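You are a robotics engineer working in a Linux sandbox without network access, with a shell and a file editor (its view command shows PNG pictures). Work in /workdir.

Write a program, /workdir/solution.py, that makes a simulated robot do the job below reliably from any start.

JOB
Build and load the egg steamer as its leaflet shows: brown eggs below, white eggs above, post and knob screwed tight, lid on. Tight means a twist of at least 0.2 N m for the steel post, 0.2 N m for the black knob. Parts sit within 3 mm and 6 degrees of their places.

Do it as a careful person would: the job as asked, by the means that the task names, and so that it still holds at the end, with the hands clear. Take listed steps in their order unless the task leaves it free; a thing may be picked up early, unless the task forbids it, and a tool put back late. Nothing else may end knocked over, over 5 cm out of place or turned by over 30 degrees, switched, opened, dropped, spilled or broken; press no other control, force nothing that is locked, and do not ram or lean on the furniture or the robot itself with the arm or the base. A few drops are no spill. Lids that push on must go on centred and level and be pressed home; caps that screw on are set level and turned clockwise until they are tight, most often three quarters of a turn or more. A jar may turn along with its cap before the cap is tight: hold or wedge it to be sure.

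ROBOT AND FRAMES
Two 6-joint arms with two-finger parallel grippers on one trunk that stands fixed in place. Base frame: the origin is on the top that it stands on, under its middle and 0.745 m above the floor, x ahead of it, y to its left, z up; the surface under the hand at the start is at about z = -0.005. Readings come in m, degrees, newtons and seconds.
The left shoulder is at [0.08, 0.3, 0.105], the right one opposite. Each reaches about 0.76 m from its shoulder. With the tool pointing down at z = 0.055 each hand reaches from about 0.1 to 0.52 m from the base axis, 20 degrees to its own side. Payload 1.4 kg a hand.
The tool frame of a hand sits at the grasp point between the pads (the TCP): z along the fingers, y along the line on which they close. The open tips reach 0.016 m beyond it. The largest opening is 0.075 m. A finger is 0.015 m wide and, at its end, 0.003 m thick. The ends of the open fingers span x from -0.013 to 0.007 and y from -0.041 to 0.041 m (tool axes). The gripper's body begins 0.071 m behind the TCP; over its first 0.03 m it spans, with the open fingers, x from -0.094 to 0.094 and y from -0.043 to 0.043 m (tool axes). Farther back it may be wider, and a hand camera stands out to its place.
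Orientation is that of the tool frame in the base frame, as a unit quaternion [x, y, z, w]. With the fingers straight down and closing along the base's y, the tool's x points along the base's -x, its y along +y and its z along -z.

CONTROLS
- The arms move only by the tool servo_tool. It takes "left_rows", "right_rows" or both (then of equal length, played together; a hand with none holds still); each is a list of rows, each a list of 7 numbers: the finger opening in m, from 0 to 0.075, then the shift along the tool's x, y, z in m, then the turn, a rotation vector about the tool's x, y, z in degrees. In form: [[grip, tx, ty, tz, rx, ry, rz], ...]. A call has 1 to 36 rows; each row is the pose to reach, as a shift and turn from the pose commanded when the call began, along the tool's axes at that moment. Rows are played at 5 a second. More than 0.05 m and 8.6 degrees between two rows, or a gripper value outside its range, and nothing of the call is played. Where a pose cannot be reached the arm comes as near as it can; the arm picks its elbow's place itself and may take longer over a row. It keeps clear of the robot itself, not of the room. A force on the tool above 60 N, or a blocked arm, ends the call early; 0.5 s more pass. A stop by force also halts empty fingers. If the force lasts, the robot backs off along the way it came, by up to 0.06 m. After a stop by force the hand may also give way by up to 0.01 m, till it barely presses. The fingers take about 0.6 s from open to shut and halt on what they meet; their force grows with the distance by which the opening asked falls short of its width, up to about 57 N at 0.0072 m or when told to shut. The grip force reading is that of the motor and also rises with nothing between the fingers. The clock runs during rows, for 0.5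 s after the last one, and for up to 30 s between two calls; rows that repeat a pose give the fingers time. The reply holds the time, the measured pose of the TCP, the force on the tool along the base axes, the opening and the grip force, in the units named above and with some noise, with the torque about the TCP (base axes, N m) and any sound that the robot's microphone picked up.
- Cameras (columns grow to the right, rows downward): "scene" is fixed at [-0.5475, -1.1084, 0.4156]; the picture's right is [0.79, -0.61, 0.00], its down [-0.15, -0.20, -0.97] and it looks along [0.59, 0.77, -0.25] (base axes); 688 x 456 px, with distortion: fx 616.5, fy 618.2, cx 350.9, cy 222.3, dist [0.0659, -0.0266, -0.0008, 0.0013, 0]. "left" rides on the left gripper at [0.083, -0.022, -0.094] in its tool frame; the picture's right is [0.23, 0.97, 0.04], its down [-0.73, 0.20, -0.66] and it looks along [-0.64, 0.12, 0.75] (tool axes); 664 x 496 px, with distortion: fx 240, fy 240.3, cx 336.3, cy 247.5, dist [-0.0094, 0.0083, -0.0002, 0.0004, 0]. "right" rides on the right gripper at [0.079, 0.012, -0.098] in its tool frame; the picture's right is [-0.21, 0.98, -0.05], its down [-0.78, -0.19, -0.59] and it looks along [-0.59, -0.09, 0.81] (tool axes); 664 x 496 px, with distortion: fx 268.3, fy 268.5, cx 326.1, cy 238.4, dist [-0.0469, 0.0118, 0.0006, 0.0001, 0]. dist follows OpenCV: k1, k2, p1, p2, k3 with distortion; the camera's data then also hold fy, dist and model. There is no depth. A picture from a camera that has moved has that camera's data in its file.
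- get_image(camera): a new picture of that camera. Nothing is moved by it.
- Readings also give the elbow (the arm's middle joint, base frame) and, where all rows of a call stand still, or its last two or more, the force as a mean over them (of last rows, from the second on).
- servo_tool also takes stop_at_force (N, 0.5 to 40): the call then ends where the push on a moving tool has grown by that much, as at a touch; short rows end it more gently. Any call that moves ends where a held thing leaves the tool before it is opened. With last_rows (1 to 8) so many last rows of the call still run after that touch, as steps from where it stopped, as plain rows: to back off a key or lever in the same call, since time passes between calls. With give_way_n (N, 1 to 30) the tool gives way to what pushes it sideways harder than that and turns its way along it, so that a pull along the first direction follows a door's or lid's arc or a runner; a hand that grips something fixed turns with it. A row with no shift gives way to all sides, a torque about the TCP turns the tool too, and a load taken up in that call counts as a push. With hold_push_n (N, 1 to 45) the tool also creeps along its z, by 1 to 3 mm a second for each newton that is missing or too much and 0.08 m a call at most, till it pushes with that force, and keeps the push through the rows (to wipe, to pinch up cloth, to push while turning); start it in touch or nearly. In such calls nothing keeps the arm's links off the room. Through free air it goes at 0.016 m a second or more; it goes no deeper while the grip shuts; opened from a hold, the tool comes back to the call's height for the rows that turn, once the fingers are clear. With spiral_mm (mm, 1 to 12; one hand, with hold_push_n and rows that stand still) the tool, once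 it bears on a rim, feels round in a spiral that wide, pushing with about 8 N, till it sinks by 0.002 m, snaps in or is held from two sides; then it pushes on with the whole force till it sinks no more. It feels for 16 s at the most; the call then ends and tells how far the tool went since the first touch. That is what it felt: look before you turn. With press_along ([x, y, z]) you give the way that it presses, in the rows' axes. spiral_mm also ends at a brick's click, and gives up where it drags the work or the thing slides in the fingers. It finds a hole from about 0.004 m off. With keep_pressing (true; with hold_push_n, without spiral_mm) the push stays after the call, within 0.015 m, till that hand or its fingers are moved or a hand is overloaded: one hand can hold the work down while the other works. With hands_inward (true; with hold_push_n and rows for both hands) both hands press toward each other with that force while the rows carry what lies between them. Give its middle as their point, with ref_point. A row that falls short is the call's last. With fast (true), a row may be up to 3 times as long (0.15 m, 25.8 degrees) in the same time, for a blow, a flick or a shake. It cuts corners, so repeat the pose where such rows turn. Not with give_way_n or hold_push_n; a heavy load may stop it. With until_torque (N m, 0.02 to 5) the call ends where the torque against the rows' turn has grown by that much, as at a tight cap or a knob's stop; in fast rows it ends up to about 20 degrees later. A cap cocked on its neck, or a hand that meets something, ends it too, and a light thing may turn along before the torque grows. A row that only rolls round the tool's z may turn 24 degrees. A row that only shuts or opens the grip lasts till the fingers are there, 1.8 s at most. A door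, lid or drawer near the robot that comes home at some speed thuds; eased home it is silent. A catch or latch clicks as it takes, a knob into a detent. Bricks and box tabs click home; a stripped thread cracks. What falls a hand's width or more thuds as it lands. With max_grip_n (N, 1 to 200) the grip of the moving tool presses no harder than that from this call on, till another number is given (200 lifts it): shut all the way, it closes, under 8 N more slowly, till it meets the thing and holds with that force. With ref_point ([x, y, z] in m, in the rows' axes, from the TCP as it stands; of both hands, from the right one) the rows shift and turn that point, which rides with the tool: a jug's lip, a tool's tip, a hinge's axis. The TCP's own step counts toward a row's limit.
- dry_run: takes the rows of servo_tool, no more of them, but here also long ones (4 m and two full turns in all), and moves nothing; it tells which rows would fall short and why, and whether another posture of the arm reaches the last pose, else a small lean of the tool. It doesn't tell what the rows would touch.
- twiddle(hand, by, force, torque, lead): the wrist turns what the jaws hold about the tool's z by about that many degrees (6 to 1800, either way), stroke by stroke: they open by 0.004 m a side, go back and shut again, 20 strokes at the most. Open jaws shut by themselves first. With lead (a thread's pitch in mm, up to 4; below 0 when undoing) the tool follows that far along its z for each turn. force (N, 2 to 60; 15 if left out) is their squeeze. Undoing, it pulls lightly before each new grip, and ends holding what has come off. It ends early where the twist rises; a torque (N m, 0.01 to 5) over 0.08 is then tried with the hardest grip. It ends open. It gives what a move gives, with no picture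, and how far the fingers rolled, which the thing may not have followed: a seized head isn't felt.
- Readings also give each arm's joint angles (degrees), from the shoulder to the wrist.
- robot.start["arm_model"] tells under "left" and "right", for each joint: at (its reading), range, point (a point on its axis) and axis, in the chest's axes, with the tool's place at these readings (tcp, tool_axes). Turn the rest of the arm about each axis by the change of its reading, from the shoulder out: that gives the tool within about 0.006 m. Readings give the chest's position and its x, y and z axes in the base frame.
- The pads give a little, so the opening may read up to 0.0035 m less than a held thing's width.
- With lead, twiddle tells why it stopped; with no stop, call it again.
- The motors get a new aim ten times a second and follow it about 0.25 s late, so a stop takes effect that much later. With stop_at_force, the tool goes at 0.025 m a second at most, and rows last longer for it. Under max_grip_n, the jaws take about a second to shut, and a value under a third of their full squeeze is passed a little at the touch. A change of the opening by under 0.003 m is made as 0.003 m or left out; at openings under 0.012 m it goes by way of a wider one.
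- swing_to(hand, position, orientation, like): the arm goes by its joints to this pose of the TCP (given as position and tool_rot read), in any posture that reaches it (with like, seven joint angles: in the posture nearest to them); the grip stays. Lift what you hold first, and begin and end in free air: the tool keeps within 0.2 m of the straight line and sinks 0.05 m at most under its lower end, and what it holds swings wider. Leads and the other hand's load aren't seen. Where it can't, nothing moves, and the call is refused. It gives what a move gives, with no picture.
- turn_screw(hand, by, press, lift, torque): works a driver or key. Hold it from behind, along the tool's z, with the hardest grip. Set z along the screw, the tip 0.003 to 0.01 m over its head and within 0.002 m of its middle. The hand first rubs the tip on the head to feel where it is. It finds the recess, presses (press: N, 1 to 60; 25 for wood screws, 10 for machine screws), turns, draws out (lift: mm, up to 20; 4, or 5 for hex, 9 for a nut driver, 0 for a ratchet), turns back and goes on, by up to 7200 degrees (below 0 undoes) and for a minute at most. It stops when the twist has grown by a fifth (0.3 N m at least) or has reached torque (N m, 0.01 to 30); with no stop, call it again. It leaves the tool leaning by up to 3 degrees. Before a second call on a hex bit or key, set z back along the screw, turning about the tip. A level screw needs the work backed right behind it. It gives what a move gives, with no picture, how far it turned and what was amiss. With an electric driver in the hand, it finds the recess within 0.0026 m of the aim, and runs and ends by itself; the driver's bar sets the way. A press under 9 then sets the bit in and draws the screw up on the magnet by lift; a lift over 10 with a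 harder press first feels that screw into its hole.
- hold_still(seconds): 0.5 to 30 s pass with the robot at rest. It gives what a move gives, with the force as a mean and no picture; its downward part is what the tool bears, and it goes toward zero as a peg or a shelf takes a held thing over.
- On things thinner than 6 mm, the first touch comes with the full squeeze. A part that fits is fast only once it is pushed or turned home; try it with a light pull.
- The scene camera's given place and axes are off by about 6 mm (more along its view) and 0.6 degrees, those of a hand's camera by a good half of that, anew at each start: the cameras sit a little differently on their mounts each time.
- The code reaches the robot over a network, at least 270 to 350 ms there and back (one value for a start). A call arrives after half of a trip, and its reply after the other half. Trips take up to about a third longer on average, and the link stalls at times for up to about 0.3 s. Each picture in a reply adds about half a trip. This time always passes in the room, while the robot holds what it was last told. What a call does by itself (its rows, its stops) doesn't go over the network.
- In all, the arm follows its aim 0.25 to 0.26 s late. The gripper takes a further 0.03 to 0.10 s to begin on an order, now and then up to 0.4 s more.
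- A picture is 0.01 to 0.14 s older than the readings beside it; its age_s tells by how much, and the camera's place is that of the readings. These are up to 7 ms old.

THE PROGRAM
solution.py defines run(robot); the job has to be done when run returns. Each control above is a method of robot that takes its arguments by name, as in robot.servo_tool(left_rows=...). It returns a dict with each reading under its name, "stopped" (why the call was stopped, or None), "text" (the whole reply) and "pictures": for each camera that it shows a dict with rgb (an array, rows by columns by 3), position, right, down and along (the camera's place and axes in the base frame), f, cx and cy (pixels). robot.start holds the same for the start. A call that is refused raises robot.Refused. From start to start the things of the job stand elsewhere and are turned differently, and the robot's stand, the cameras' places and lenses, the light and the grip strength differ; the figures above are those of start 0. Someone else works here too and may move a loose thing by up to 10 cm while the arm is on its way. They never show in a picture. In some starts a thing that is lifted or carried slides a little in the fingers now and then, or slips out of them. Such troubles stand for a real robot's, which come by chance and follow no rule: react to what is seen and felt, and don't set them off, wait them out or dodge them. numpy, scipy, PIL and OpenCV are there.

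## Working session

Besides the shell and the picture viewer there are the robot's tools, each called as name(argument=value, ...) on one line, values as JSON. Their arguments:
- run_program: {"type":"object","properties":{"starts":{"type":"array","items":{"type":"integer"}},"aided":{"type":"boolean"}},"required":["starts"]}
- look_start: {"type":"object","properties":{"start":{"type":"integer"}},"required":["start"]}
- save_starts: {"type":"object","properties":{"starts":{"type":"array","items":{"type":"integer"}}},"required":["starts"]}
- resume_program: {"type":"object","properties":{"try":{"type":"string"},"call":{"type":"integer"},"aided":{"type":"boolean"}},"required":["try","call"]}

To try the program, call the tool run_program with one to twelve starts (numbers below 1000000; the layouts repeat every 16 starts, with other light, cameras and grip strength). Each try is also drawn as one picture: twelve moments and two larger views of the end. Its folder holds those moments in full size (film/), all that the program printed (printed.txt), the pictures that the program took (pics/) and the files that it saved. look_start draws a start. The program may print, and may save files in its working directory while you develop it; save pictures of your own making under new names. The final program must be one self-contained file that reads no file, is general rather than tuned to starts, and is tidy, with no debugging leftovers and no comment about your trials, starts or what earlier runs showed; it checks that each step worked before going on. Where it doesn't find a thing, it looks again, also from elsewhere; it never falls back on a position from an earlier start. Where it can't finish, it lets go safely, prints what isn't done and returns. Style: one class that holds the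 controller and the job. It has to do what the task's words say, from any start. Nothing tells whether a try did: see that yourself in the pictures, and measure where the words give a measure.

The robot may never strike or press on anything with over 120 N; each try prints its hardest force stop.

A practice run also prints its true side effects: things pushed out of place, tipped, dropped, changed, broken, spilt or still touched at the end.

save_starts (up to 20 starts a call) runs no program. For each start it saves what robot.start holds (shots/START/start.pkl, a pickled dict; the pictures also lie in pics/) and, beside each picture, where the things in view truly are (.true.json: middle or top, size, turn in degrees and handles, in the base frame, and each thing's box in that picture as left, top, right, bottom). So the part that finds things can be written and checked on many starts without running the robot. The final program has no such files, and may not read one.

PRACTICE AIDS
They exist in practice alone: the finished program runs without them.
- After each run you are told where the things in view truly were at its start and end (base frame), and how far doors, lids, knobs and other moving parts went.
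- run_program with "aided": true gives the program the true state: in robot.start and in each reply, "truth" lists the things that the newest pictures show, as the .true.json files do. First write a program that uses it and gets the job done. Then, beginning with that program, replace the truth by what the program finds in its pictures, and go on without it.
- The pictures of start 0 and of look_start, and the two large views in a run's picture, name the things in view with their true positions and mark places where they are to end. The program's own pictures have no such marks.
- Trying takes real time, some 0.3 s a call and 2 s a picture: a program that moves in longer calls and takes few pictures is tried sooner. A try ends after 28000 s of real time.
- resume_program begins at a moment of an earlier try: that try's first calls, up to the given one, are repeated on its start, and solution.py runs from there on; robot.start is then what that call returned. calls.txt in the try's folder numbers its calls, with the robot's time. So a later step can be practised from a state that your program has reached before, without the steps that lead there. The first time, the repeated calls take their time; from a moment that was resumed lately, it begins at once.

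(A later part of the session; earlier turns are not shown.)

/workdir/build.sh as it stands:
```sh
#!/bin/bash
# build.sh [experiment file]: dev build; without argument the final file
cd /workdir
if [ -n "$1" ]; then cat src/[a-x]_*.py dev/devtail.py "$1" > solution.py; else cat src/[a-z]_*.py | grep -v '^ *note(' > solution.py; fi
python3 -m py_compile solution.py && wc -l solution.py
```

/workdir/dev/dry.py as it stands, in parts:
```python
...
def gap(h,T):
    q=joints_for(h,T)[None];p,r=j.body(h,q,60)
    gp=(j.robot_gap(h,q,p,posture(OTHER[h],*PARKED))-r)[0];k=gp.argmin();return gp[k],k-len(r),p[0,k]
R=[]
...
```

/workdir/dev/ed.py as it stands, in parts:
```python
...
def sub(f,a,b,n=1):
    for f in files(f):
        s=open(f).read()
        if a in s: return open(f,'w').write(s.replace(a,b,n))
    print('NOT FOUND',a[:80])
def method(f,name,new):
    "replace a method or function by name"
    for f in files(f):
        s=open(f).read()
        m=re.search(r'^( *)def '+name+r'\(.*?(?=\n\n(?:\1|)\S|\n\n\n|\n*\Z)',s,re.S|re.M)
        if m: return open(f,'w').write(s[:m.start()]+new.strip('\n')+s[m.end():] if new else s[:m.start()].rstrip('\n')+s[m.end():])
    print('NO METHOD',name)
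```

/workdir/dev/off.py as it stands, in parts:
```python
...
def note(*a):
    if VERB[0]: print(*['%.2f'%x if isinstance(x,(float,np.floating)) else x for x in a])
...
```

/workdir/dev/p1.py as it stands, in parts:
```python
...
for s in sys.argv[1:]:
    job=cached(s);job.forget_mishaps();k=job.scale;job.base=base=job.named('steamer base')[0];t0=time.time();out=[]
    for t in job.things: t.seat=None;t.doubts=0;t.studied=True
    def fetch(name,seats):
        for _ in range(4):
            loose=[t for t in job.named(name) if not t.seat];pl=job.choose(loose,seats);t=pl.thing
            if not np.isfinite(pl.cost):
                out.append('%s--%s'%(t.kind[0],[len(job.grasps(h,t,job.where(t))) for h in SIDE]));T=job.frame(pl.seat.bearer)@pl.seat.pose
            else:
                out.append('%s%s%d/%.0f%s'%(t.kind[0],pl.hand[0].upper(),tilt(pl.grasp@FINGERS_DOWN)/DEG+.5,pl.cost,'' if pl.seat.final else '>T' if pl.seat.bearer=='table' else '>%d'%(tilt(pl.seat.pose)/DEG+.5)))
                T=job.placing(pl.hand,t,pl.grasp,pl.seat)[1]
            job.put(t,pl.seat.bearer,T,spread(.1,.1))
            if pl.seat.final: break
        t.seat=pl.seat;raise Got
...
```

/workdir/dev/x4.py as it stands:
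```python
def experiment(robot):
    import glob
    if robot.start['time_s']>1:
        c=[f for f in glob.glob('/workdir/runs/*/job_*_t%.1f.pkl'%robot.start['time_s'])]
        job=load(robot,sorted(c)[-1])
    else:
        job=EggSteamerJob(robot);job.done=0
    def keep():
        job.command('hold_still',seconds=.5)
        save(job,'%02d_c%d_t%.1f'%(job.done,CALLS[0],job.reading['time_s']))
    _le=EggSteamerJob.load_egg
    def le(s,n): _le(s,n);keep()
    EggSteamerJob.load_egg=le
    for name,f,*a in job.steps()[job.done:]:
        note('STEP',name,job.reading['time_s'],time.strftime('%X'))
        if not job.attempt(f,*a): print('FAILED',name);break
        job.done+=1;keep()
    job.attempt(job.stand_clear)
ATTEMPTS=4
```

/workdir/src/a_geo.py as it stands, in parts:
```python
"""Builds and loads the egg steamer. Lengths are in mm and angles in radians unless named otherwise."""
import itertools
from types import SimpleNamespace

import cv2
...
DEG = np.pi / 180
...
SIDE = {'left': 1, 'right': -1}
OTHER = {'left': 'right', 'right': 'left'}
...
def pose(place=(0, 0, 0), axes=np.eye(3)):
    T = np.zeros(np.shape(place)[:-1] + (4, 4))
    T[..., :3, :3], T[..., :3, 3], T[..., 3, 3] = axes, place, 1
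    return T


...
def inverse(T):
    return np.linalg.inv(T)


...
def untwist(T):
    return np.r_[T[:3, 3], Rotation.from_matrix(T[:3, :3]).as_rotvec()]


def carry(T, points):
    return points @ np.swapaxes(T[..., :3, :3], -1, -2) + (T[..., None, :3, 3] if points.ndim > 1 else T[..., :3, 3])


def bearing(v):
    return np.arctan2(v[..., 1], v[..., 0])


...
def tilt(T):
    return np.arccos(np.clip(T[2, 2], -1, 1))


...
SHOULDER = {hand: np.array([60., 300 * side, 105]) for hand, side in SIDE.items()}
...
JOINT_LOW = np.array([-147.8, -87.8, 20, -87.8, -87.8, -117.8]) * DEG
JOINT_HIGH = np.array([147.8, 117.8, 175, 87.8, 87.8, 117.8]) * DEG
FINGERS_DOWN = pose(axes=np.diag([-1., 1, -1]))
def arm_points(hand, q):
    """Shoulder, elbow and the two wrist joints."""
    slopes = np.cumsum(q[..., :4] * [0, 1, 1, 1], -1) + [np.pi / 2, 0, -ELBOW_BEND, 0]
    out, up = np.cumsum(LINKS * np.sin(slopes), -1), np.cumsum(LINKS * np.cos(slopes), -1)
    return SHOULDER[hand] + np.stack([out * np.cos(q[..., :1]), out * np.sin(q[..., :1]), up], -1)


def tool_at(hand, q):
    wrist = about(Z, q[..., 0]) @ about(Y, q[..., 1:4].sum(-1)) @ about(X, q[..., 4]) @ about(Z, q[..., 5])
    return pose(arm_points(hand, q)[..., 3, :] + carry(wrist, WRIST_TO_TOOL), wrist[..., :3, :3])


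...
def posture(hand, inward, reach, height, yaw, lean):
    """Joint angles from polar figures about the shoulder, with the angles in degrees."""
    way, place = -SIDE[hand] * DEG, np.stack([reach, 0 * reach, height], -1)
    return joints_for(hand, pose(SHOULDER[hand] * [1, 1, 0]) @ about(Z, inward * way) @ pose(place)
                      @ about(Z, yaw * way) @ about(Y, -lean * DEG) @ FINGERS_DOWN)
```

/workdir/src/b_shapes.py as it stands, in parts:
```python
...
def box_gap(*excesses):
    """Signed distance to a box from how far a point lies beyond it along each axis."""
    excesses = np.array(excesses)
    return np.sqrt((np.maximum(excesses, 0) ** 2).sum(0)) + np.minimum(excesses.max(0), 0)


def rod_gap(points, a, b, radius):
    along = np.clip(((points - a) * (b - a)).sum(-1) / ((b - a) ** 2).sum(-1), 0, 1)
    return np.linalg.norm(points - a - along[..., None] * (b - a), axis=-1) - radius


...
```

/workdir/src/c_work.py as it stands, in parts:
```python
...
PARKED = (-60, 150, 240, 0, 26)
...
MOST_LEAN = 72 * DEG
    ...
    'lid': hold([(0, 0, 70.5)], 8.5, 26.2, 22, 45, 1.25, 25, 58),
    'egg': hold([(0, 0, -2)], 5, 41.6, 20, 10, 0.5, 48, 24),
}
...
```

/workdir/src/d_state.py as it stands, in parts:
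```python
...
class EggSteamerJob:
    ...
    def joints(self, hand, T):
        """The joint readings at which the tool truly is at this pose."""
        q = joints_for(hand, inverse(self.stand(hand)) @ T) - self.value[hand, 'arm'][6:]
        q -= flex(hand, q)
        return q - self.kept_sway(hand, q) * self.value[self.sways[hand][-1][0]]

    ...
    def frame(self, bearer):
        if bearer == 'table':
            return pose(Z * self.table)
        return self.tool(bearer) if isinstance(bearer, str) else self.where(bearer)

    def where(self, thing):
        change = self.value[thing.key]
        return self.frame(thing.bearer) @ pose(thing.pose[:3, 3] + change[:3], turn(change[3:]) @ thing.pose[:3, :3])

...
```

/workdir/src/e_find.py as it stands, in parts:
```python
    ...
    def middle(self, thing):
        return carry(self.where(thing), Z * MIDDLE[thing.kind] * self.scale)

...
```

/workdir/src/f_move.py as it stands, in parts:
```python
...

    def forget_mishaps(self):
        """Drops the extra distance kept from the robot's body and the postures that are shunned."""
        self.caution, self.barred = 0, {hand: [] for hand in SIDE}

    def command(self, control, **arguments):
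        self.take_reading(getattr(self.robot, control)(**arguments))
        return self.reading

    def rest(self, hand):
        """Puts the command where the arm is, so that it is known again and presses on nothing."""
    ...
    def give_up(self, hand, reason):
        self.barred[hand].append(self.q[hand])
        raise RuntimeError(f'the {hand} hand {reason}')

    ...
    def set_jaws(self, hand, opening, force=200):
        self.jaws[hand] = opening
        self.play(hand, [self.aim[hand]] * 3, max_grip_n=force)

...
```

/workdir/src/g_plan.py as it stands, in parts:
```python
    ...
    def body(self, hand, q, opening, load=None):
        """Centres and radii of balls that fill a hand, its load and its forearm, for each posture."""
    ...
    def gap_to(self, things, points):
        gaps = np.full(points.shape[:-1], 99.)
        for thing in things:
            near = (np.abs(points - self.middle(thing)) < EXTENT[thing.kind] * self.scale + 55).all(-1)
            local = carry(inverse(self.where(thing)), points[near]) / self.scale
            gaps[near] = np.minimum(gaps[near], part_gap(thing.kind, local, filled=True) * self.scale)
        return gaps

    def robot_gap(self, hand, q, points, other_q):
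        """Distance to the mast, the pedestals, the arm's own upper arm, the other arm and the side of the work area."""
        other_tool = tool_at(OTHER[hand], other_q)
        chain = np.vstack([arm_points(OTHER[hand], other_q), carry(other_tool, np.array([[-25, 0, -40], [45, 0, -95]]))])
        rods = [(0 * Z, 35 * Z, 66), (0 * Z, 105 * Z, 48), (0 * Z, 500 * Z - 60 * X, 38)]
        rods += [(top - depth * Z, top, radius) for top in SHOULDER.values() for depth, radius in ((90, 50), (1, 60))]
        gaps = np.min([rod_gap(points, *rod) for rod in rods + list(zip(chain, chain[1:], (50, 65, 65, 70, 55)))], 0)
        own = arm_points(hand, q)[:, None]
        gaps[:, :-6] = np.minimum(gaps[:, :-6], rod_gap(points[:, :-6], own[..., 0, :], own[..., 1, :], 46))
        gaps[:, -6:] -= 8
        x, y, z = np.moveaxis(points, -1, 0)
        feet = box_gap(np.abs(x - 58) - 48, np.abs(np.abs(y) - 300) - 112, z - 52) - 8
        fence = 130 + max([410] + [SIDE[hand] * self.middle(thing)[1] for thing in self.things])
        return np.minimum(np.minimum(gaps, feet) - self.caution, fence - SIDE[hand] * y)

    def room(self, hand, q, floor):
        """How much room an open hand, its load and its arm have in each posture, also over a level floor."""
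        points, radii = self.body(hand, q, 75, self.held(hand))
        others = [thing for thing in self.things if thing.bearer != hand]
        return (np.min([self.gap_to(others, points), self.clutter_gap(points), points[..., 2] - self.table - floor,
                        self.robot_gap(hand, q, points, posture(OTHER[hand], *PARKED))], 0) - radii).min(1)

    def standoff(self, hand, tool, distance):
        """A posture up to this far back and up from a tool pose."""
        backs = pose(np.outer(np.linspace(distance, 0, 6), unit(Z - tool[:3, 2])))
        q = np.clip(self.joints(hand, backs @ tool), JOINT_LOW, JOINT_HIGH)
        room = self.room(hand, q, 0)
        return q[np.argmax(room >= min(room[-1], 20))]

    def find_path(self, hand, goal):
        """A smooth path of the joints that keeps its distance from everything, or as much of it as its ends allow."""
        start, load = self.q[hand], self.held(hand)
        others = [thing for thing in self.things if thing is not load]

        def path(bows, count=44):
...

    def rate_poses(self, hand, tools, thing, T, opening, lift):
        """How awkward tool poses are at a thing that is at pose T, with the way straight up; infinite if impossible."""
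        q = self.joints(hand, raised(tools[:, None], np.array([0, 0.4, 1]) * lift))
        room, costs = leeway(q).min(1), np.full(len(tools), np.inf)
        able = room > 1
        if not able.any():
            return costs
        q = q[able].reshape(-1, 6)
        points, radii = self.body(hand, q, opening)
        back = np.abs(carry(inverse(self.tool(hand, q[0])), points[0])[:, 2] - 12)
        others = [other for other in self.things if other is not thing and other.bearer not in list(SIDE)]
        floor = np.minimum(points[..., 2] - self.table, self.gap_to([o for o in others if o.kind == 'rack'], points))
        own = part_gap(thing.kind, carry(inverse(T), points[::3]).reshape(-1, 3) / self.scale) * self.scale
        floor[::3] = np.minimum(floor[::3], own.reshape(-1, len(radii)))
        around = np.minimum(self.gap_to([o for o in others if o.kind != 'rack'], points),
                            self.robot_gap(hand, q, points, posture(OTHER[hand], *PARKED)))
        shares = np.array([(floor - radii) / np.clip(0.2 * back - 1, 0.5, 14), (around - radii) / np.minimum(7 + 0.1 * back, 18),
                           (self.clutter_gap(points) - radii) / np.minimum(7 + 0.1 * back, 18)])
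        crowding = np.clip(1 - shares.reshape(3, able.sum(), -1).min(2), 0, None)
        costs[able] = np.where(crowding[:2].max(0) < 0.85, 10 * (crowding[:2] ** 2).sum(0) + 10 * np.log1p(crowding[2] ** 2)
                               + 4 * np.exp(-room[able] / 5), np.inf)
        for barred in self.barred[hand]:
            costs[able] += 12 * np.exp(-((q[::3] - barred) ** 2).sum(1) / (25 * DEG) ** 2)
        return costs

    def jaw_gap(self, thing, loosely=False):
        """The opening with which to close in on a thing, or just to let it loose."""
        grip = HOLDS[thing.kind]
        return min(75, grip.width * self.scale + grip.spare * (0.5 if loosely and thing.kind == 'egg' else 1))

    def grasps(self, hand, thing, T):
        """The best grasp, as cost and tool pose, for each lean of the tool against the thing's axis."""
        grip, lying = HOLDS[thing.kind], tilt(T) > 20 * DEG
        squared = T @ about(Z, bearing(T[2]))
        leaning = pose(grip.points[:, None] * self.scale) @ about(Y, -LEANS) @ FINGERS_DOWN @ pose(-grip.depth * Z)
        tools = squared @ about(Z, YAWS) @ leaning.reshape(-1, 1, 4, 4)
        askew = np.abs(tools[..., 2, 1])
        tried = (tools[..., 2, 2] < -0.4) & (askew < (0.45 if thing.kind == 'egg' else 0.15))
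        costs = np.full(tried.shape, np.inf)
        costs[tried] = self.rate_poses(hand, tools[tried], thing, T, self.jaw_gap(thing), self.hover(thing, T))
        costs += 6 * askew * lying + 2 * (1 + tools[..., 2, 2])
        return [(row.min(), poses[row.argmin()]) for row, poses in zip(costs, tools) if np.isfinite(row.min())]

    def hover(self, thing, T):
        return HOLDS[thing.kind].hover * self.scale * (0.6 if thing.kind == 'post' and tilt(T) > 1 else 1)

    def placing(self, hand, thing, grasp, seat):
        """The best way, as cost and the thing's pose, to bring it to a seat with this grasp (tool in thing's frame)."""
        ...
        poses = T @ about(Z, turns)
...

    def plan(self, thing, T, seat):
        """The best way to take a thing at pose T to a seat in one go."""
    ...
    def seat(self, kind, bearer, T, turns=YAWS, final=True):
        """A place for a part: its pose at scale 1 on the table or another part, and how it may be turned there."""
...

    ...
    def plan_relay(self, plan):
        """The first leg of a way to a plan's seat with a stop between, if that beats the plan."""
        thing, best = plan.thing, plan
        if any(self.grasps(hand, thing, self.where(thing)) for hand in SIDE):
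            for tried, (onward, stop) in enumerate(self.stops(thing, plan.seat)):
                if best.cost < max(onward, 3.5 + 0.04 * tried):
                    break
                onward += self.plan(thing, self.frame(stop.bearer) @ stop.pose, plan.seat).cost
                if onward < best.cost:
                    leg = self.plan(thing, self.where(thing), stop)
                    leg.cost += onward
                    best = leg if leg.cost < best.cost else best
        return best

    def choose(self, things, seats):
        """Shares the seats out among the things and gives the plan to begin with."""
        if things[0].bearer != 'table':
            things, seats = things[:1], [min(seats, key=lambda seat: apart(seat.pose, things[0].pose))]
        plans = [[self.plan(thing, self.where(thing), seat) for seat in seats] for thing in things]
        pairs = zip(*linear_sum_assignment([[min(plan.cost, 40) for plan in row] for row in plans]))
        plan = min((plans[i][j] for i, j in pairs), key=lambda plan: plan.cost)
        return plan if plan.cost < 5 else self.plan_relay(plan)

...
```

```bash
cd /workdir; cp -r src src_ctx4; cat dev/ed.py; PYTHONPATH=dev python3 - <<'E'
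from ed import *
sub('a',"import itertools\n","import itertools\nimport re\n")
sub('c_w',"5, 41.6, 20, 10, 0.5","5, 41.6, 17, 10, 0.5")
sub('g',"(0.5 if loosely and","(0.6 if loosely and")
method('g','robot_gap','''    def robot_gap(self, hand, q, points, other_q):
        """Distance to the mast, the arms' feet and pedestals, the upper arm, the other arm and the side of the work area."""
        other_tool = tool_at(OTHER[hand], other_q)
        chain = np.vstack([arm_points(OTHER[hand], other_q), carry(other_tool, np.array([[-25, 0, -40], [45, 0, -95]]))])
        rods = [(0 * Z, 20 * Z, 66), (0 * Z, 95 * Z, 40), (0 * Z, 500 * Z - 120 * X, 43)]
        rods += [(top - 90 * Z, top, 54) for top in SHOULDER.values()]
        gaps = np.min([rod_gap(points, *rod) for rod in rods + list(zip(chain, chain[1:], (50, 65, 65, 70, 55)))], 0)
        shoulder, elbow = np.moveaxis(arm_points(hand, q)[:, None, :2], 2, 0)
        for end, radius in ((elbow, 42), (shoulder + Z, 56)):
            gaps[:, :-6] = np.minimum(gaps[:, :-6], rod_gap(points[:, :-6], shoulder, end, radius))
        x, y, z = np.moveaxis(points, -1, 0)
        feet = box_gap(np.abs(x - 60) - 37, np.abs(np.abs(y) - 300) - 106, z - 62) - 6
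        fence = 130 + max([410] + [SIDE[hand] * self.middle(thing)[1] for thing in self.things])
        return np.minimum(np.minimum(gaps, feet) - self.caution, fence - SIDE[hand] * y)

    def hindrance(self, hand, tool, opening):
        """The cost of how closely the robot's own guard hems in a tool pose; near its body a dry run tells."""
        shifts = np.array([110 * Z, 60 * Z, 30 * Z, 0 * Z, 5 * X, 5 * Y, -5 * X, -5 * Y])
        q = np.clip(self.joints(hand, pose(shifts) @ tool), JOINT_LOW, JOINT_HIGH)
        points, radii = self.body(hand, q[1:4], opening)
        if (self.robot_gap(hand, q[1:4], points, posture(OTHER[hand], *PARKED)) - radii).min() > 10:
            return 0
        for known, cost in self.asked[hand]:
            if np.abs(known - q[3]).max() < DEG:
                return cost
        if abs(self.jaws[hand] - opening) > 1:
            self.set_jaws(hand, opening)
        rows = self.rows(hand, [*np.linspace(self.aim[hand], q[0], 10), *q[1:]])
        text = self.robot.dry_run(**{hand + '_rows': rows})['text']
        short = np.isin(len(rows) + np.arange(-6, 1), [int(row) for row in re.findall(r'\\d+', text.split('(')[0])])
        note('ASKED', hand, tool[:3, 3], tool[:3, 2], bearing(tool[:3, 0]) / DEG, (self.robot_gap(hand, q[1:4], points, posture(OTHER[hand], *PARKED)) - radii).min(), text[:150])
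        self.asked[hand].append((q[3], np.inf if short[:3].any() else 2 * short.sum()))
        return self.asked[hand][-1][1]
''')
sub('g',"def rate_poses(self, hand, tools, thing, T, opening, lift):","def rate_poses(self, hand, tools, thing, T, opening, lift, slack=0):")
sub('g','''with the way straight up; infinite if impossible."""''','''with the way straight up; infinite if impossible.

        The robot's own body is taken to be smaller by the slack."""''')
sub('g','''        around = np.minimum(self.gap_to([o for o in others if o.kind != 'rack'], points),
                            self.robot_gap(hand, q, points, posture(OTHER[hand], *PARKED)))
''','''        guard = self.robot_gap(hand, q, points, posture(OTHER[hand], *PARKED))
        around = np.minimum(self.gap_to([o for o in others if o.kind != 'rack'], points), guard + slack)
''')
sub('g','''        for barred in self.barred[hand]:''','''        costs[able] += 0.01 * slack * np.maximum(10 - (guard - radii).reshape(able.sum(), -1).min(1), 0)
        for barred in self.barred[hand]:''')
sub('g','''    def grasps(self, hand, thing, T):
        """The best grasp, as cost and tool pose, for each lean of the tool against the thing's axis."""''','''    def grasps(self, hand, thing, T, slack):
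        """The best grasp, or close to the robot the best few, as cost and tool pose, for each lean of the tool."""''')
sub('g',"self.jaw_gap(thing), self.hover(thing, T))\n","self.jaw_gap(thing), self.hover(thing, T), slack)\n")
sub('g',"        return [(row.min(), poses[row.argmin()]) for row, poses in zip(costs, tools) if np.isfinite(row.min())]","""        count = 4 if slack and T[0, 3] < 200 else 1
        return [(row[i], poses[i]) for row, poses in zip(costs, tools) for i in np.argsort(row)[:count] if np.isfinite(row[i])]""")
method('g','plan','''    def plan(self, thing, seat, stop=None):
        """The best way to take a thing to a seat in one go, from where it is or from a stop."""
        T, slack = (self.frame(stop.bearer) @ stop.pose, 0) if stop else (self.where(thing), 20)
        best = SimpleNamespace(cost=np.inf, thing=thing, seat=seat)
        options = [(cost, hand, tool) for hand in SIDE for cost, tool in self.grasps(hand, thing, T, slack)]
        for cost, hand, tool in sorted(options, key=lambda option: option[0]):
            grasp = inverse(T) @ tool
            if cost < best.cost and (tilt(seat.pose) > 0.3 or tilt(grasp @ FINGERS_DOWN) < MOST_LEAN):
                cost += self.placing(hand, thing, grasp, seat)[0]
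                if cost < best.cost and slack:
                    cost += self.hindrance(hand, tool, self.jaw_gap(thing))
                if cost < best.cost:
                    best = SimpleNamespace(cost=cost, thing=thing, seat=seat, hand=hand, grasp=grasp)
        return best
''')
sub('g',"if any(self.grasps(hand, thing, self.where(thing)) for hand in SIDE):","if any(self.grasps(hand, thing, self.where(thing), 20) for hand in SIDE):")
sub('g',"self.plan(thing, self.frame(stop.bearer) @ stop.pose, plan.seat).cost","self.plan(thing, plan.seat, stop).cost")
sub('g',"self.plan(thing, self.where(thing), stop)","self.plan(thing, stop)")
sub('g',"self.plan(thing, self.where(thing), seat)","self.plan(thing, seat)")
method('f','forget_mishaps','''    def forget_mishaps(self):
        """Drops the extra distance kept from the robot's body, the postures that are shunned and what dry runs told."""
        self.caution = 0
        self.barred, self.asked = ({hand: [] for hand in SIDE} for _ in range(2))
''')
method('f','play','''    def rows(self, hand, aims):
        moves = [untwist(T) for T in inverse(tool_at(hand, self.aim[hand])) @ tool_at(hand, np.array(aims))]
        return [np.r_[np.clip(self.jaws[hand], 0, 75) / 1000, move[:3] / 1000, move[3:] / DEG].tolist() for move in moves]

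    def play(self, hand, aims, **options):
        """Plays joint commands as rows. If the robot's guard bars one just before the end, it goes straight to the last."""
        steps = [self.aim[hand]]
        for aim in np.clip(aims, JOINT_LOW, JOINT_HIGH):
            move = untwist(inverse(tool_at(hand, steps[-1])) @ tool_at(hand, aim))
            count = 1 + int(max(np.linalg.norm(move[:3]) / 42, np.linalg.norm(move[3:]) / (8 * DEG)))
            steps += list(np.linspace(steps[-1], aim, count + 1)[1:])
        for part in np.array_split(steps[1:], 1 + len(steps) // 36):
            reply = self.command('servo_tool', **{hand + '_rows': self.rows(hand, part)}, **options)
            self.aim[hand] = part[-1]
            trouble = reply['stopped'] or next((reply[key] for key in reply if 'out of reach' in key), None)
            if trouble:
                note('STOPPED', self.q[hand] / DEG, self.q[OTHER[hand]] / DEG)
                self.rest(hand)
                if 'meet' in trouble and len(aims) > 1 and np.abs(self.q[hand] - steps[-1]).max() < 10 * DEG:
                    self.play(hand, aims[-1:], **options)
                    return
                if reply['stopped'] or 'meet' in trouble or np.abs(self.q[hand] - part[-1]).max() > 12 * DEG:
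                    self.caution += 3 * ('meet' in trouble)
                    self.give_up(hand, f'was stopped: {trouble}')
''')
E
sed -i 's/job.grasps(h,t,job.where(t))/job.grasps(h,t,job.where(t),20)/; s/job=cached(s);job.forget_mishaps();/job=cached(s);job.forget_mishaps();job.hindrance=lambda *a:0;/' dev/p1.py
./build.sh dev/x4.py; cd dev; export OMP_NUM_THREADS=1 OPENBLAS_NUM_THREADS=1; (python3 p1.py 31 9 10 3 0 1 2 4 > /tmp/a.txt 2>&1 &  python3 p1.py 5 6 7 8 11 12 13 14 > /tmp/b.txt 2>&1; wait); cat /tmp/a.txt /tmp/b.txt
```

```text
import glob,re
def files(f): return [f] if '/' in f else sorted(glob.glob(f'/workdir/src/{f}*.py'))+sorted(glob.glob('/workdir/src/*.py'))
def sub(f,a,b,n=1):
    for f in files(f):
        s=open(f).read()
        if a in s: return open(f,'w').write(s.replace(a,b,n))
    print('NOT FOUND',a[:80])
def method(f,name,new):
    "replace a method or function by name"
    for f in files(f):
        s=open(f).read()
        m=re.search(r'^( *)def '+name+r'\(.*?(?=\n\n(?:\1|)\S|\n\n\n|\n*\Z)',s,re.S|re.M)
        if m: return open(f,'w').write(s[:m.start()]+new.strip('\n')+s[m.end():] if new else s[:m.start()].rstrip('\n')+s[m.end():])
    print('NO METHOD',name)
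2007 solution.py
31 rL16/0 pR60/2 (l168) (l168) eL8/0 eL16/2 eL8/3 cR32/0 rR24/0 kR24/0 (l96) (l119) eL16/0 eL24/0 eL25/2 lL32/0 8s
 9 rL8/0 pR64/1 (l168) (l168) eL8/0 eL8/0 eL24/0 cR32/0 rL16/0 kR24/0 (l119) (l144) eL16/0 eL16/0 eL8/2 lR32/0 8s
10 rR8/0 pR90/4>T pR60/0 (r168) (r168) eL24/0 eR40/1 eR8/1 cR32/0 rR24/0 kR24/0 (r168) (r168) eR24/0 eR24/0 eR16/5 lR40/1 15s
 3 rR8/0 pR110/4>T pR64/0 (r168) (r168) eL8/0 eL8/0 eL24/0 cR24/0 rL24/0 kR25/0 (r168) (r168) eL16/0 eL24/0 eR25/4 lR32/0 9s
 0 rR8/0 pR90/5>T pR60/0 (r168) (r168) eR8/0 eL16/0 eR32/1 cR32/0 rL24/0 kR16/0 (r168) (r168) eR16/0 eL24/0 eR16/0 lR32/0 9s
 1 rR8/0 pR60/0 (r168) (r168) eR8/0 eR8/0 eR46/1 cR32/0 rR24/0 kR24/0 (r119) (r168) eL24/0 eR24/0 eL40/2 lR40/1 11s
 2 rL8/0 pR64/0 (l168) (l168) eL8/0 eL24/0 eL16/1 cR32/0 rL24/0 kR24/0 (l144) (l168) eL16/0 eL24/0 eL16/2 lL32/0 7s
 4 rR8/0 pR64/0 (r168) (r144) eR8/0 eR24/0 eL25/2 cR32/0 rL32/0 kR24/0 (r96) (r96) eL24/0 eR24/0 eL32/0 lR40/0 10s
 5 rR8/0 pR110/11>T pR64/0 (r168) (r168) eR8/0 eL24/0 eR25/1 cR24/0 rR24/0 kR16/0 (r168) (r168) eR16/0 eR16/0 eL24/0 lR32/0 22s
 6 rR8/0 p--[0, 0] (r168) (r168) eL24/0 eR24/0 eL16/0 cR24/0 rL32/0 kR16/0 (r168) (r168) eR16/0 eL24/0 eL25/5 lR32/0 9s
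 7 rL8/0 pR64/0 (l168) (l168) eL8/0 eL8/0 eR8/0 cL32/0 rR24/0 kR24/0 (l119) (l119) eL16/0 eL24/0 eL25/3 lR32/0 8s
 8 rR8/0 pR90/5>T pR64/0 (r168) (r168) eR0/0 eL24/0 eL75/8>65 eR34/0 cR24/0 rL24/0 kR16/0 (r168) (r168) eL24/0 eR24/0 eL70/6>35 eR0/2 lR32/0 21s
11 rL8/0 pR40/0 (l168) (l168) eL8/0 eL24/0 eR46/1 cL32/0 rL24/0 kL16/0 (l168) (l168) eL16/0 eL16/0 eL16/0 lL32/0 7s
12 rR8/0 pR90/9>T pL64/4 (r96) (r96) eR8/0 eR8/0 eL46/1 cR40/1 rR0/4 kR24/0 (r48) (r48) eR16/0 eR24/1 eR24/2 lR40/1 27s
13 rR8/0 pR110/5>T pR64/1 (r168) (r168) eR8/0 eR8/0 eR24/0 cR32/0 rR24/0 kR16/0 (r168) (r168) eR16/0 eL32/0 eR24/0 lR40/1 10s
14 rL8/0 pR90/4>T pL64/0 (l168) (l168) eL8/0 eL16/0 eL25/1 cL32/0 rL40/1 kL24/0 (l168) (l168) eL16/0 eL24/0 eL110/15>50 eL58/9 lL40/1 15s
```

run_program(starts=[47,57,58,51], aided=true)

```text
start 47: the program ran to its end; ended at 556 s after 252 calls; force stops 0; side effects: none; picture: runs/023_start47/film.png
truly, at the start (base frame, m): steamer base middle [0.302, 0.018, 0.022], turned -100.0 degrees; egg rack middle [0.21, -0.15, 0.0], turned -5.0 degrees; glass collar middle [0.434, -0.16, 0.032], turned -174.0 degrees; egg rack middle [0.517, 0.375, 0.0], turned 160.0 degrees; glass lid middle [0.464, 0.033, 0.033], turned 87.0 degrees; brown egg middle [0.145, 0.119, 0.02], turned -137.0 degrees; brown egg middle [0.121, 0.221, 0.02], turned 169.0 degrees; brown egg middle [0.026, 0.174, 0.02], turned 146.0 degrees; white egg middle [0.431, 0.191, 0.02], turned 167.0 degrees; white egg middle [0.166, 0.025, 0.02], turned 148.0 degrees; white egg middle [0.151, 0.343, 0.02], turned 96.0 degrees; steel post middle [0.309, -0.323, 0.002], turned 135.0 degrees; black knob middle [0.191, -0.244, 0.005], turned 131.0 degrees; egg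 holder middle [0.289, 0.293, 0.0], turned -96.0 degrees; purple topping pot middle [0.324, -0.494, 0.017], turned 75.0 degrees; yellow topping pot middle [0.192, -0.396, 0.017], turned 124.0 degrees
truly, at the end (base frame, m): steamer base middle [0.296, 0.013, 0.022], turned -100.0 degrees; egg rack middle [0.119, -0.097, 0.0], turned -12.0 degrees; glass collar middle [0.434, -0.16, 0.032], turned -174.0 degrees; egg rack middle [0.295, 0.013, 0.034], turned 82.0 degrees; glass lid middle [0.464, 0.033, 0.033], turned 87.0 degrees; brown egg middle [0.145, 0.119, 0.02], turned -137.0 degrees; brown egg middle [0.121, 0.221, 0.02], turned 169.0 degrees; white egg middle [0.431, 0.191, 0.02], turned 167.0 degrees; white egg middle [0.166, 0.025, 0.02], turned 148.0 degrees; white egg middle [0.151, 0.343, 0.02], turned 96.0 degrees; steel post middle [0.309, -0.323, 0.002], turned 135.0 degrees; black knob middle [0.191, -0.244, 0.005], turned 131.0 degrees; yellow topping pot middle [0.192, -0.396, 0.017], turned 124.0 degrees; red topping pot middle [0.216, -0.517, 0.017], turned 86.0 degrees; green topping pot middle [0.214, -0.619, 0.017], turned 59.0 degrees; blue topping pot middle [0.281, -0.573, 0.017], turned 64.0 degrees
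Trouble: the egg rack does not sit in its place
Trouble: the egg rack does not go on
Trouble: the egg rack does not go on
Trouble: the egg rack does not go on
FAILED the lower rack

start 57: the program ran to its end; ended at 2158 s after 732 calls; force stops 0; side effects: none; picture: runs/023_start57/film.png
truly, at the start (base frame, m): steamer base middle [0.209, 0.04, 0.03], turned -12.0 degrees; egg rack middle [0.144, -0.14, 0.007], turned 126.0 degrees; glass collar middle [0.444, -0.209, 0.04], turned -78.0 degrees; egg rack middle [0.422, 0.285, 0.007], turned -72.0 degrees; glass lid middle [0.404, 0.096, 0.042], turned -146.0 degrees; brown egg middle [0.247, 0.509, 0.028], turned 22.0 degrees; brown egg middle [0.226, 0.189, 0.028], turned 3.0 degrees; brown egg middle [0.37, 0.48, 0.028], turned 52.0 degrees; white egg middle [0.114, 0.474, 0.028], turned 158.0 degrees; white egg middle [0.036, 0.166, 0.028], turned 109.0 degrees; white egg middle [0.251, 0.263, 0.036], turned -32.0 degrees; steel post middle [0.207, -0.259, 0.009], turned -15.0 degrees; black knob middle [0.487, -0.046, 0.012], turned 174.0 degrees; bamboo turntable middle [0.44, -0.404, 0.016], turned -22.0 degrees; egg holder middle [0.234, 0.345, 0.007], turned -105.0 degrees; purple topping pot middle [0.263, -0.444, 0.023], turned 54.0 degrees
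truly, at the end (base frame, m): steamer base middle [0.209, 0.039, 0.03], turned -12.0 degrees; egg rack middle [0.144, -0.14, 0.007], turned 126.0 degrees; glass collar middle [0.444, -0.209, 0.04], turned -78.0 degrees; egg rack middle [0.209, 0.039, 0.043], turned -131.0 degrees; glass lid middle [0.404, 0.096, 0.042], turned -146.0 degrees; white egg middle [0.036, 0.166, 0.028], turned 109.0 degrees; white egg middle [0.251, 0.263, 0.036], turned -32.0 degrees; red topping pot middle [0.202, -0.476, 0.023], turned 103.0 degrees; green topping pot middle [0.225, -0.562, 0.023], turned 113.0 degrees; purple topping pot middle [0.263, -0.444, 0.023], turned 54.0 degrees; yellow topping pot middle [0.156, -0.38, 0.023], turned 141.0 degrees; blue topping pot middle [0.289, -0.534, 0.023], turned 73.0 degrees
Trouble: no brown egg is to be seen
Trouble: no brown egg is to be seen
Trouble: no brown egg is to be seen
Trouble: the left hand was stopped: row 19 (row 19: the arm would meet the robot's body; short by 0.014 m and 5.0 degrees)
FAILED the brown eggs
Trouble: the left hand was stopped: row 4 (row 4: the arm would meet the robot's body; short by 0.008 m and 2.0 degrees)
Trouble: the left hand was stopped: row 2 (row 2: the arm would meet the robot's body; short by 0.006 m and 1.0 degrees)
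Trouble: the left hand was stopped: row 2 (row 2: the arm would meet the robot's body; short by 0.004 m and 0.0 degrees)
Trouble: the left hand was stopped: row 2 (row 2: the arm would meet the robot's body; short by 0.004 m and 0.0 degrees)

start 58: the program ran to its end; ended at 1767 s after 897 calls; force stops 0; side effects: none; picture: runs/023_start58/film.png
truly, at the start (base frame, m): 
truly, at the end (base frame, m): steamer base middle [0.269, -0.213, 0.024], turned -85.0 degrees; egg rack middle [0.268, -0.213, 0.037], turned -25.0 degrees; glass collar middle [0.267, -0.212, 0.069], turned 112.0 degrees; egg rack middle [0.268, -0.214, 0.111], turned -145.0 degrees; glass lid middle [0.461, -0.208, 0.036], turned 91.0 degrees; brown egg middle [0.245, -0.181, 0.051], turned 10.0 degrees; brown egg middle [0.308, -0.21, 0.051], turned 27.0 degrees; brown egg middle [0.251, -0.25, 0.051], turned 104.0 degrees; white egg middle [0.251, -0.25, 0.125], turned 32.0 degrees; white egg middle [0.152, -0.207, 0.022], turned 75.0 degrees; white egg middle [0.308, -0.21, 0.125], turned -119.0 degrees; steel post middle [0.269, -0.213, 0.088], turned -96.0 degrees; black knob middle [0.269, -0.213, 0.133], turned 122.0 degrees; yellow topping pot middle [0.152, -0.65, 0.018], turned 46.0 degrees; red topping pot middle [0.175, -0.716, 0.018], turned 126.0 degrees; purple topping pot middle [0.274, -0.688, 0.018], turned 81.0 degrees
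Trouble: the right hand was stopped: row 1 (row 1: the arm would meet the other arm; short by 0.006 m and 1.0 degrees)
Trouble: the left hand was stopped: row 1 (row 1: the arm would meet the other arm; short by 0.026 m and 4.0 degrees)
Trouble: the left hand was stopped: row 1 (row 1: the arm would meet the other arm; short by 0.022 m and 3.0 degrees)
Trouble: the left hand was stopped: row 1 (row 1: the arm would meet the other arm; short by 0.004 m and 1.0 degrees)
FAILED the white eggs
Trouble: the left hand was stopped: row 1 (row 1: the arm would meet the other arm; short by 0.012 m and 0.0 degrees)

start 51: the program ran to its end; ended at 1752 s after 761 calls; force stops 0; side effects: none; picture: runs/023_start51/film.png
truly, at the start (base frame, m): steamer base middle [0.212, -0.042, 0.022], turned -42.0 degrees; egg rack middle [0.25, -0.307, 0.001], turned -88.0 degrees; glass collar middle [0.459, -0.336, 0.032], turned 69.0 degrees; egg rack middle [0.484, 0.066, 0.001], turned 16.0 degrees; glass lid middle [0.45, -0.113, 0.033], turned -178.0 degrees; brown egg middle [0.325, 0.311, 0.021], turned 76.0 degrees; brown egg middle [0.485, 0.223, 0.021], turned -109.0 degrees; brown egg middle [0.345, 0.081, 0.027], turned 18.0 degrees; white egg middle [0.135, -0.287, 0.015], turned -171.0 degrees; white egg middle [0.196, 0.147, 0.021], turned 179.0 degrees; white egg middle [0.278, 0.086, 0.027], turned 158.0 degrees; steel post middle [0.263, -0.467, 0.003], turned -53.0 degrees; black knob middle [0.203, -0.163, 0.006], turned 110.0 degrees; egg holder middle [0.316, 0.151, 0.002], turned -94.0 degrees; purple topping pot middle [0.294, -0.563, 0.019], turned 125.0 degrees; yellow topping pot middle [0.208, -0.511, 0.019], turned 35.0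 degrees
truly, at the end (base frame, m): steamer base middle [0.212, -0.046, 0.022], turned -80.0 degrees; egg rack middle [0.212, -0.047, 0.034], turned -20.0 degrees; glass collar middle [0.211, -0.046, 0.063], turned 131.0 degrees; egg rack middle [0.212, -0.047, 0.101], turned -32.0 degrees; glass lid middle [0.45, -0.113, 0.033], turned -178.0 degrees; brown egg middle [0.248, -0.041, 0.047], turned 81.0 degrees; white egg middle [0.135, -0.287, 0.015], turned -171.0 degrees; white egg middle [0.195, -0.014, 0.114], turned -155.0 degrees; white egg middle [0.192, -0.078, 0.114], turned -173.0 degrees; black knob middle [0.212, -0.046, 0.121], turned -57.0 degrees; yellow topping pot middle [0.208, -0.511, 0.019], turned 35.0 degrees; purple topping pot middle [0.294, -0.563, 0.019], turned 125.0 degrees; red topping pot middle [0.212, -0.674, 0.019], turned 58.0 degrees; green topping pot middle [0.219, -0.721, 0.019], turned 87.0 degrees; blue topping pot middle [0.281, -0.714, 0.019], turned 42.0 degrees; egg holder middle [0.316, 0.151, 0.002], turned -94.0 degrees
Trouble: neither hand can take the white egg
Trouble: neither hand can take the white egg
Trouble: neither hand can take the white egg
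Trouble: neither hand can take the white egg
FAILED the white eggs
```

```bash
cd /workdir; cat dev/sum.sh; W=130 dev/sum.sh 'PICK|PECKS|RELOC|TROUBLE|TIGHT|LEAN|LOST|STOPPED|ADRIFT|SEAT' 023_start47; awk '$1>=48 && $1<=95' runs/023_start47/notes.txt | grep -v path | cut -c1-200 | head -90
```

```text
#!/bin/bash
# sum.sh pattern runs...
p=$1; shift
for r in "$@"; do echo "== $r"; grep -E "^[0-9]+ +($p)" /workdir/runs/$r/notes.txt | cut -c1-${W:-150}; done
== 023_start47
41 PICK egg rack left 0.09 lean 16.00 
64 PECKS egg rack 1
69 SEAT egg rack False [-0.   -0.   -0.32] 0.08
69 TROUBLE the egg rack does not sit in its place 
73 PICK egg rack left 0.09 lean 16.00 
76 RELOCATE egg rack [302.34  17.93  32.22] 0
88 PICK egg rack left 0.09 lean 16.00 
138 TROUBLE the egg rack does not go on 
175 TROUBLE the egg rack does not go on 
189 PICK egg rack left 0.08 lean 16.00 
192 PICK egg rack left 0.08 lean 16.00 
236 TROUBLE the egg rack does not go on 
48 approach [-1.18  1.05  1.07] dq [ 0.22 -0.25  0.18  0.11  0.18 -0.09] sag [-0.03  0.27 -0.19  0.25 -0.07 -0.27] F [-0.4, -0.1, 1.4]
49 approach [-0.18 -1.07 -0.55] dq [-0.13 -0.02  0.15 -0.1  -0.03 -0.14] sag [-0.22  0.49 -0.34  0.16 -0.23 -0.2 ] F [0.0, 1.7, 0.7]
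50 approach [ 0.81 -0.36  0.84] dq [-0.1   0.1  -0.35  0.19 -0.13 -0.02] sag [-0.12  0.5  -0.48  0.24 -0.2  -0.08] F [-3.2, 1.0, 0.1]
51  sight egg rack 0.30 0.78 0.92 0.27
51  sight egg rack 2.50 0.78 0.92 0.26
51  sight egg rack 8 0.78 0.92 0.26
51 look left [True]
51   est egg rack [517.52 375.65  -2.28] z0 -7.5 tilt 0.0 true ([517.0, 375.0, 0.0], 0, 160.0, [-8.0, 8.0])
52 approach [-0.42 -0.46  0.49] dq [-0.09 -0.1   0.07  0.07 -0.11  0.06] sag [-0.03  0.42 -0.18  0.08 -0.09 -0.07] F [0.9, 0.4, 2.7]
53 gripped 20.80 22.32 28.60
54 glide [ -3.18  -1.12 -10.47] dq [-0.11  0.87  0.83 -0.4  -0.11 -0.01] F [-4.6, 0.5, -4.4]
55  sight egg rack 0.30 0.80 0.81 3.54
55 look left [True]
55   est egg rack [514.11 374.48  13.71] z0 8.4 tilt 1.2 true ([514.0, 374.0, 16.0], 1, 161.0, [6.0, 26.0])
57  sight egg rack 0.30 0.83 0.81 0.57
57  sight steamer base 0.30 0.76 0.27 1.06
57  sight steamer base 2.50 0.76 0.27 0.71
57  sight steamer base 8 0.76 0.27 0.64
57 look left [True, True]
57   est egg rack [301.22  20.25  68.97] z0 63.7 tilt 0.5 true ([301.0, 20.0, 71.0], 1, 81.0, [62.0, 80.0])
57   est steamer base [302.24  17.95  13.69] z0 -7.4 tilt 0.0 true ([302.0, 18.0, 22.0], 0, -100.0, [-8.0, 52.0])
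58 glide [-0.37  1.61 -2.59] dq [ 0.02  0.19  0.3  -0.01 -0.19  0.13] F [0.4, 0.1, 0.2]
59 approach [-1.2   1.09 -2.58] dq [-0.12  0.36  0.06  0.26 -0.2  -0.  ] sag [-0.03  0.42 -0.18  0.08 -0.09 -0.07] F [-0.1, -0.8, 1.4]
60 approach [ 0.89 -0.21  0.97] dq [ 0.15  0.3  -0.63  0.52  0.22  0.27] sag [ 0.07  0.12 -0.23 -0.14  0.08 -0.06] F [0.8, 0.8, 0.8]
61  sight egg rack 0.30 0.82 0.81 0.10
61  sight steamer base 0.30 0.70 0.28 0.85
61  sight steamer base 2.50 0.70 0.28 0.36
61  sight steamer base 8 0.70 0.28 0.33
61 look left [True, True]
61   est egg rack [302.89  17.73  62.89] z0 57.6 tilt 0.2 true ([303.0, 17.0, 65.0], 0, 80.0, [56.0, 73.0])
61   est steamer base [302.37  17.96  13.68] z0 -7.4 tilt 0.0 true ([302.0, 18.0, 22.0], 0, -100.0, [-8.0, 52.0])
62 approach [-0.31  1.1  -1.39] dq [ 0.09 -0.17  0.55 -0.39 -0.   -0.19] sag [-0.05 -0.13  0.3  -0.58 -0.11 -0.29] F [1.0, -0.4, -0.1]
63 approach [-0.22 -0.41 -0.93] dq [-0.14  0.08  0.11 -0.19 -0.19 -0.12] sag [-0.13  0.01 -0.17 -0.25 -0.1  -0.13] F [1.8, -1.1, 0.9]
64 approach [-0.57 -0.44  0.68] dq [-0.04 -0.11  0.01  0.    0.11 -0.13] sag [-0.01 -0.06 -0.26 -0.09  0.06 -0.02] F [-1.2, 3.0, 0.2]
64 PECKS egg rack 1
65 glide [-0.28 -0.77  1.67] dq [-0.12 -0.08 -0.28  0.27 -0.05 -0.1 ] F [-0.1, 0.2, 0.3]
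68 glide [ 1.5   0.3  -0.97] dq [ 0.19  0.46 -0.42  0.24 -0.03 -0.01] F [-0.7, -0.9, -2.8]
69  sight steamer base 0.30 0.32 0.57 1.52
69  sight steamer base 2.50 0.44 0.57 0.78
69  sight steamer base 8 0.44 0.57 0.25
69  sight egg rack 0.30 0.17 0.91 0.92
69  sight egg rack 2.50 0.23 0.89 2.12
69  sight egg rack 8 0.21 0.89 1.09
69 look left [None, False]
69   est steamer base [302.37  17.96  13.68] z0 -7.4 tilt 0.0 true ([295.0, 14.0, 22.0], 0, -100.0, [-8.0, 52.0])
69   est egg rack [302.36  17.96  32.21] z0 26.9 tilt 0.1 true ([295.0, 13.0, 34.0], 0, 82.0, [26.0, 42.0])
69 SEAT egg rack False [-0.   -0.   -0.32] 0.08
69 TROUBLE the egg rack does not sit in its place 
73 PICK egg rack left 0.09 lean 16.00 
76  sight egg rack 0.30 0.21 0.97 1.85
76  sight egg rack 2.50 0.22 0.95 2.77
76  sight egg rack 8 0.23 0.94 2.23
76  sight egg rack 0.30 0.98 1.00 0.79
76  sight glass lid 0.30 0.80 0.87 0.44
76  sight glass lid 2.50 0.80 0.87 0.15
76  sight glass lid 8 0.80 0.87 0.11
76  sight white egg 0.30 1.00 0.33 0.05
76 look left [False, True, None, True, True, None]
76   est egg rack [302.34  17.93  32.22] z0 27.0 tilt 0.1 true ([295.0, 13.0, 34.0], 0, 82.0, [26.0, 42.0])
76   est egg rack [ 209.5 -150.1   -2.1] z0 -7.4 tilt 0.0 true ([210.0, -150.0, 0.0], 0, -5.0, [-8.0, 8.0])
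76   est brown egg [144.65 120.15  20.73] z0 20.7 tilt 0.1 true ([145.0, 119.0, 20.0], 0, -137.0, [-8.0, 48.0])
76   est glass lid [464.27  33.43  32.64] z0 -7.4 tilt 0.0 true ([464.0, 33.0, 33.0], 0, 87.0, [-8.0, 74.0])
76   est white egg [430.7  191.68  21.01] z0 21.0 tilt 0.5 true ([431.0, 191.0, 20.0], 0, 167.0, [-8.0, 48.0])
76   est white egg [165.3   25.56  20.86] z0 20.9 tilt 0.2 true ([166.0, 25.0, 20.0], 0, 148.0, [-8.0, 48.0])
76 RELOCATE egg rack [302.34  17.93  32.22] 0
88 egg rack 0.30[148 178]
88 PICK egg rack left 0.09 lean 16.00 
93  sight egg rack 0.30 0.98 0.97 2.18
93  sight black knob 0.30 0.92 1.00 0.32
93 look left [True, None, True]
93   est egg rack [ 209.58 -150.08   -2.09] z0 -7.4 tilt 0.0 true ([210.0, -150.0, 0.0], 0, -5.0, [-8.0, 8.0])
93   est white egg [165.33  25.58  20.85] z0 20.9 tilt 0.2 true ([166.0, 25.0, 20.0], 0, 148.0, [-8.0, 48.0])
93   est black knob [ 190.32 -243.67    5.27] z0 -7.4 tilt 0.0 true ([191.0, -244.0, 5.0], 0, 131.0, [-8.0, 18.0])
95  sight egg rack 0.30 0.93 0.96 1.25
95  sight black knob 0.30 0.85 0.56 0.13
95  sight black knob 2.50 0.85 0.56 0.11
95  sight black knob 8 0.85 0.56 0.11
95 look left [True, None, True]
95   est egg rack [ 209.65 -150.17   -2.03] z0 -7.3 tilt 0.0 true ([210.0, -150.0, 0.0], 0, -5.0, [-8.0, 8.0])
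95   est white egg [165.31  25.58  20.89] z0 20.9 tilt 0.2 true ([166.0, 25.0, 20.0], 0, 148.0, [-8.0, 48.0])
95   est black knob [ 190.32 -243.69    5.33] z0 -7.3 tilt 0.0 true ([191.0, -244.0, 5.0], 0, 131.0, [-8.0, 18.0])
```

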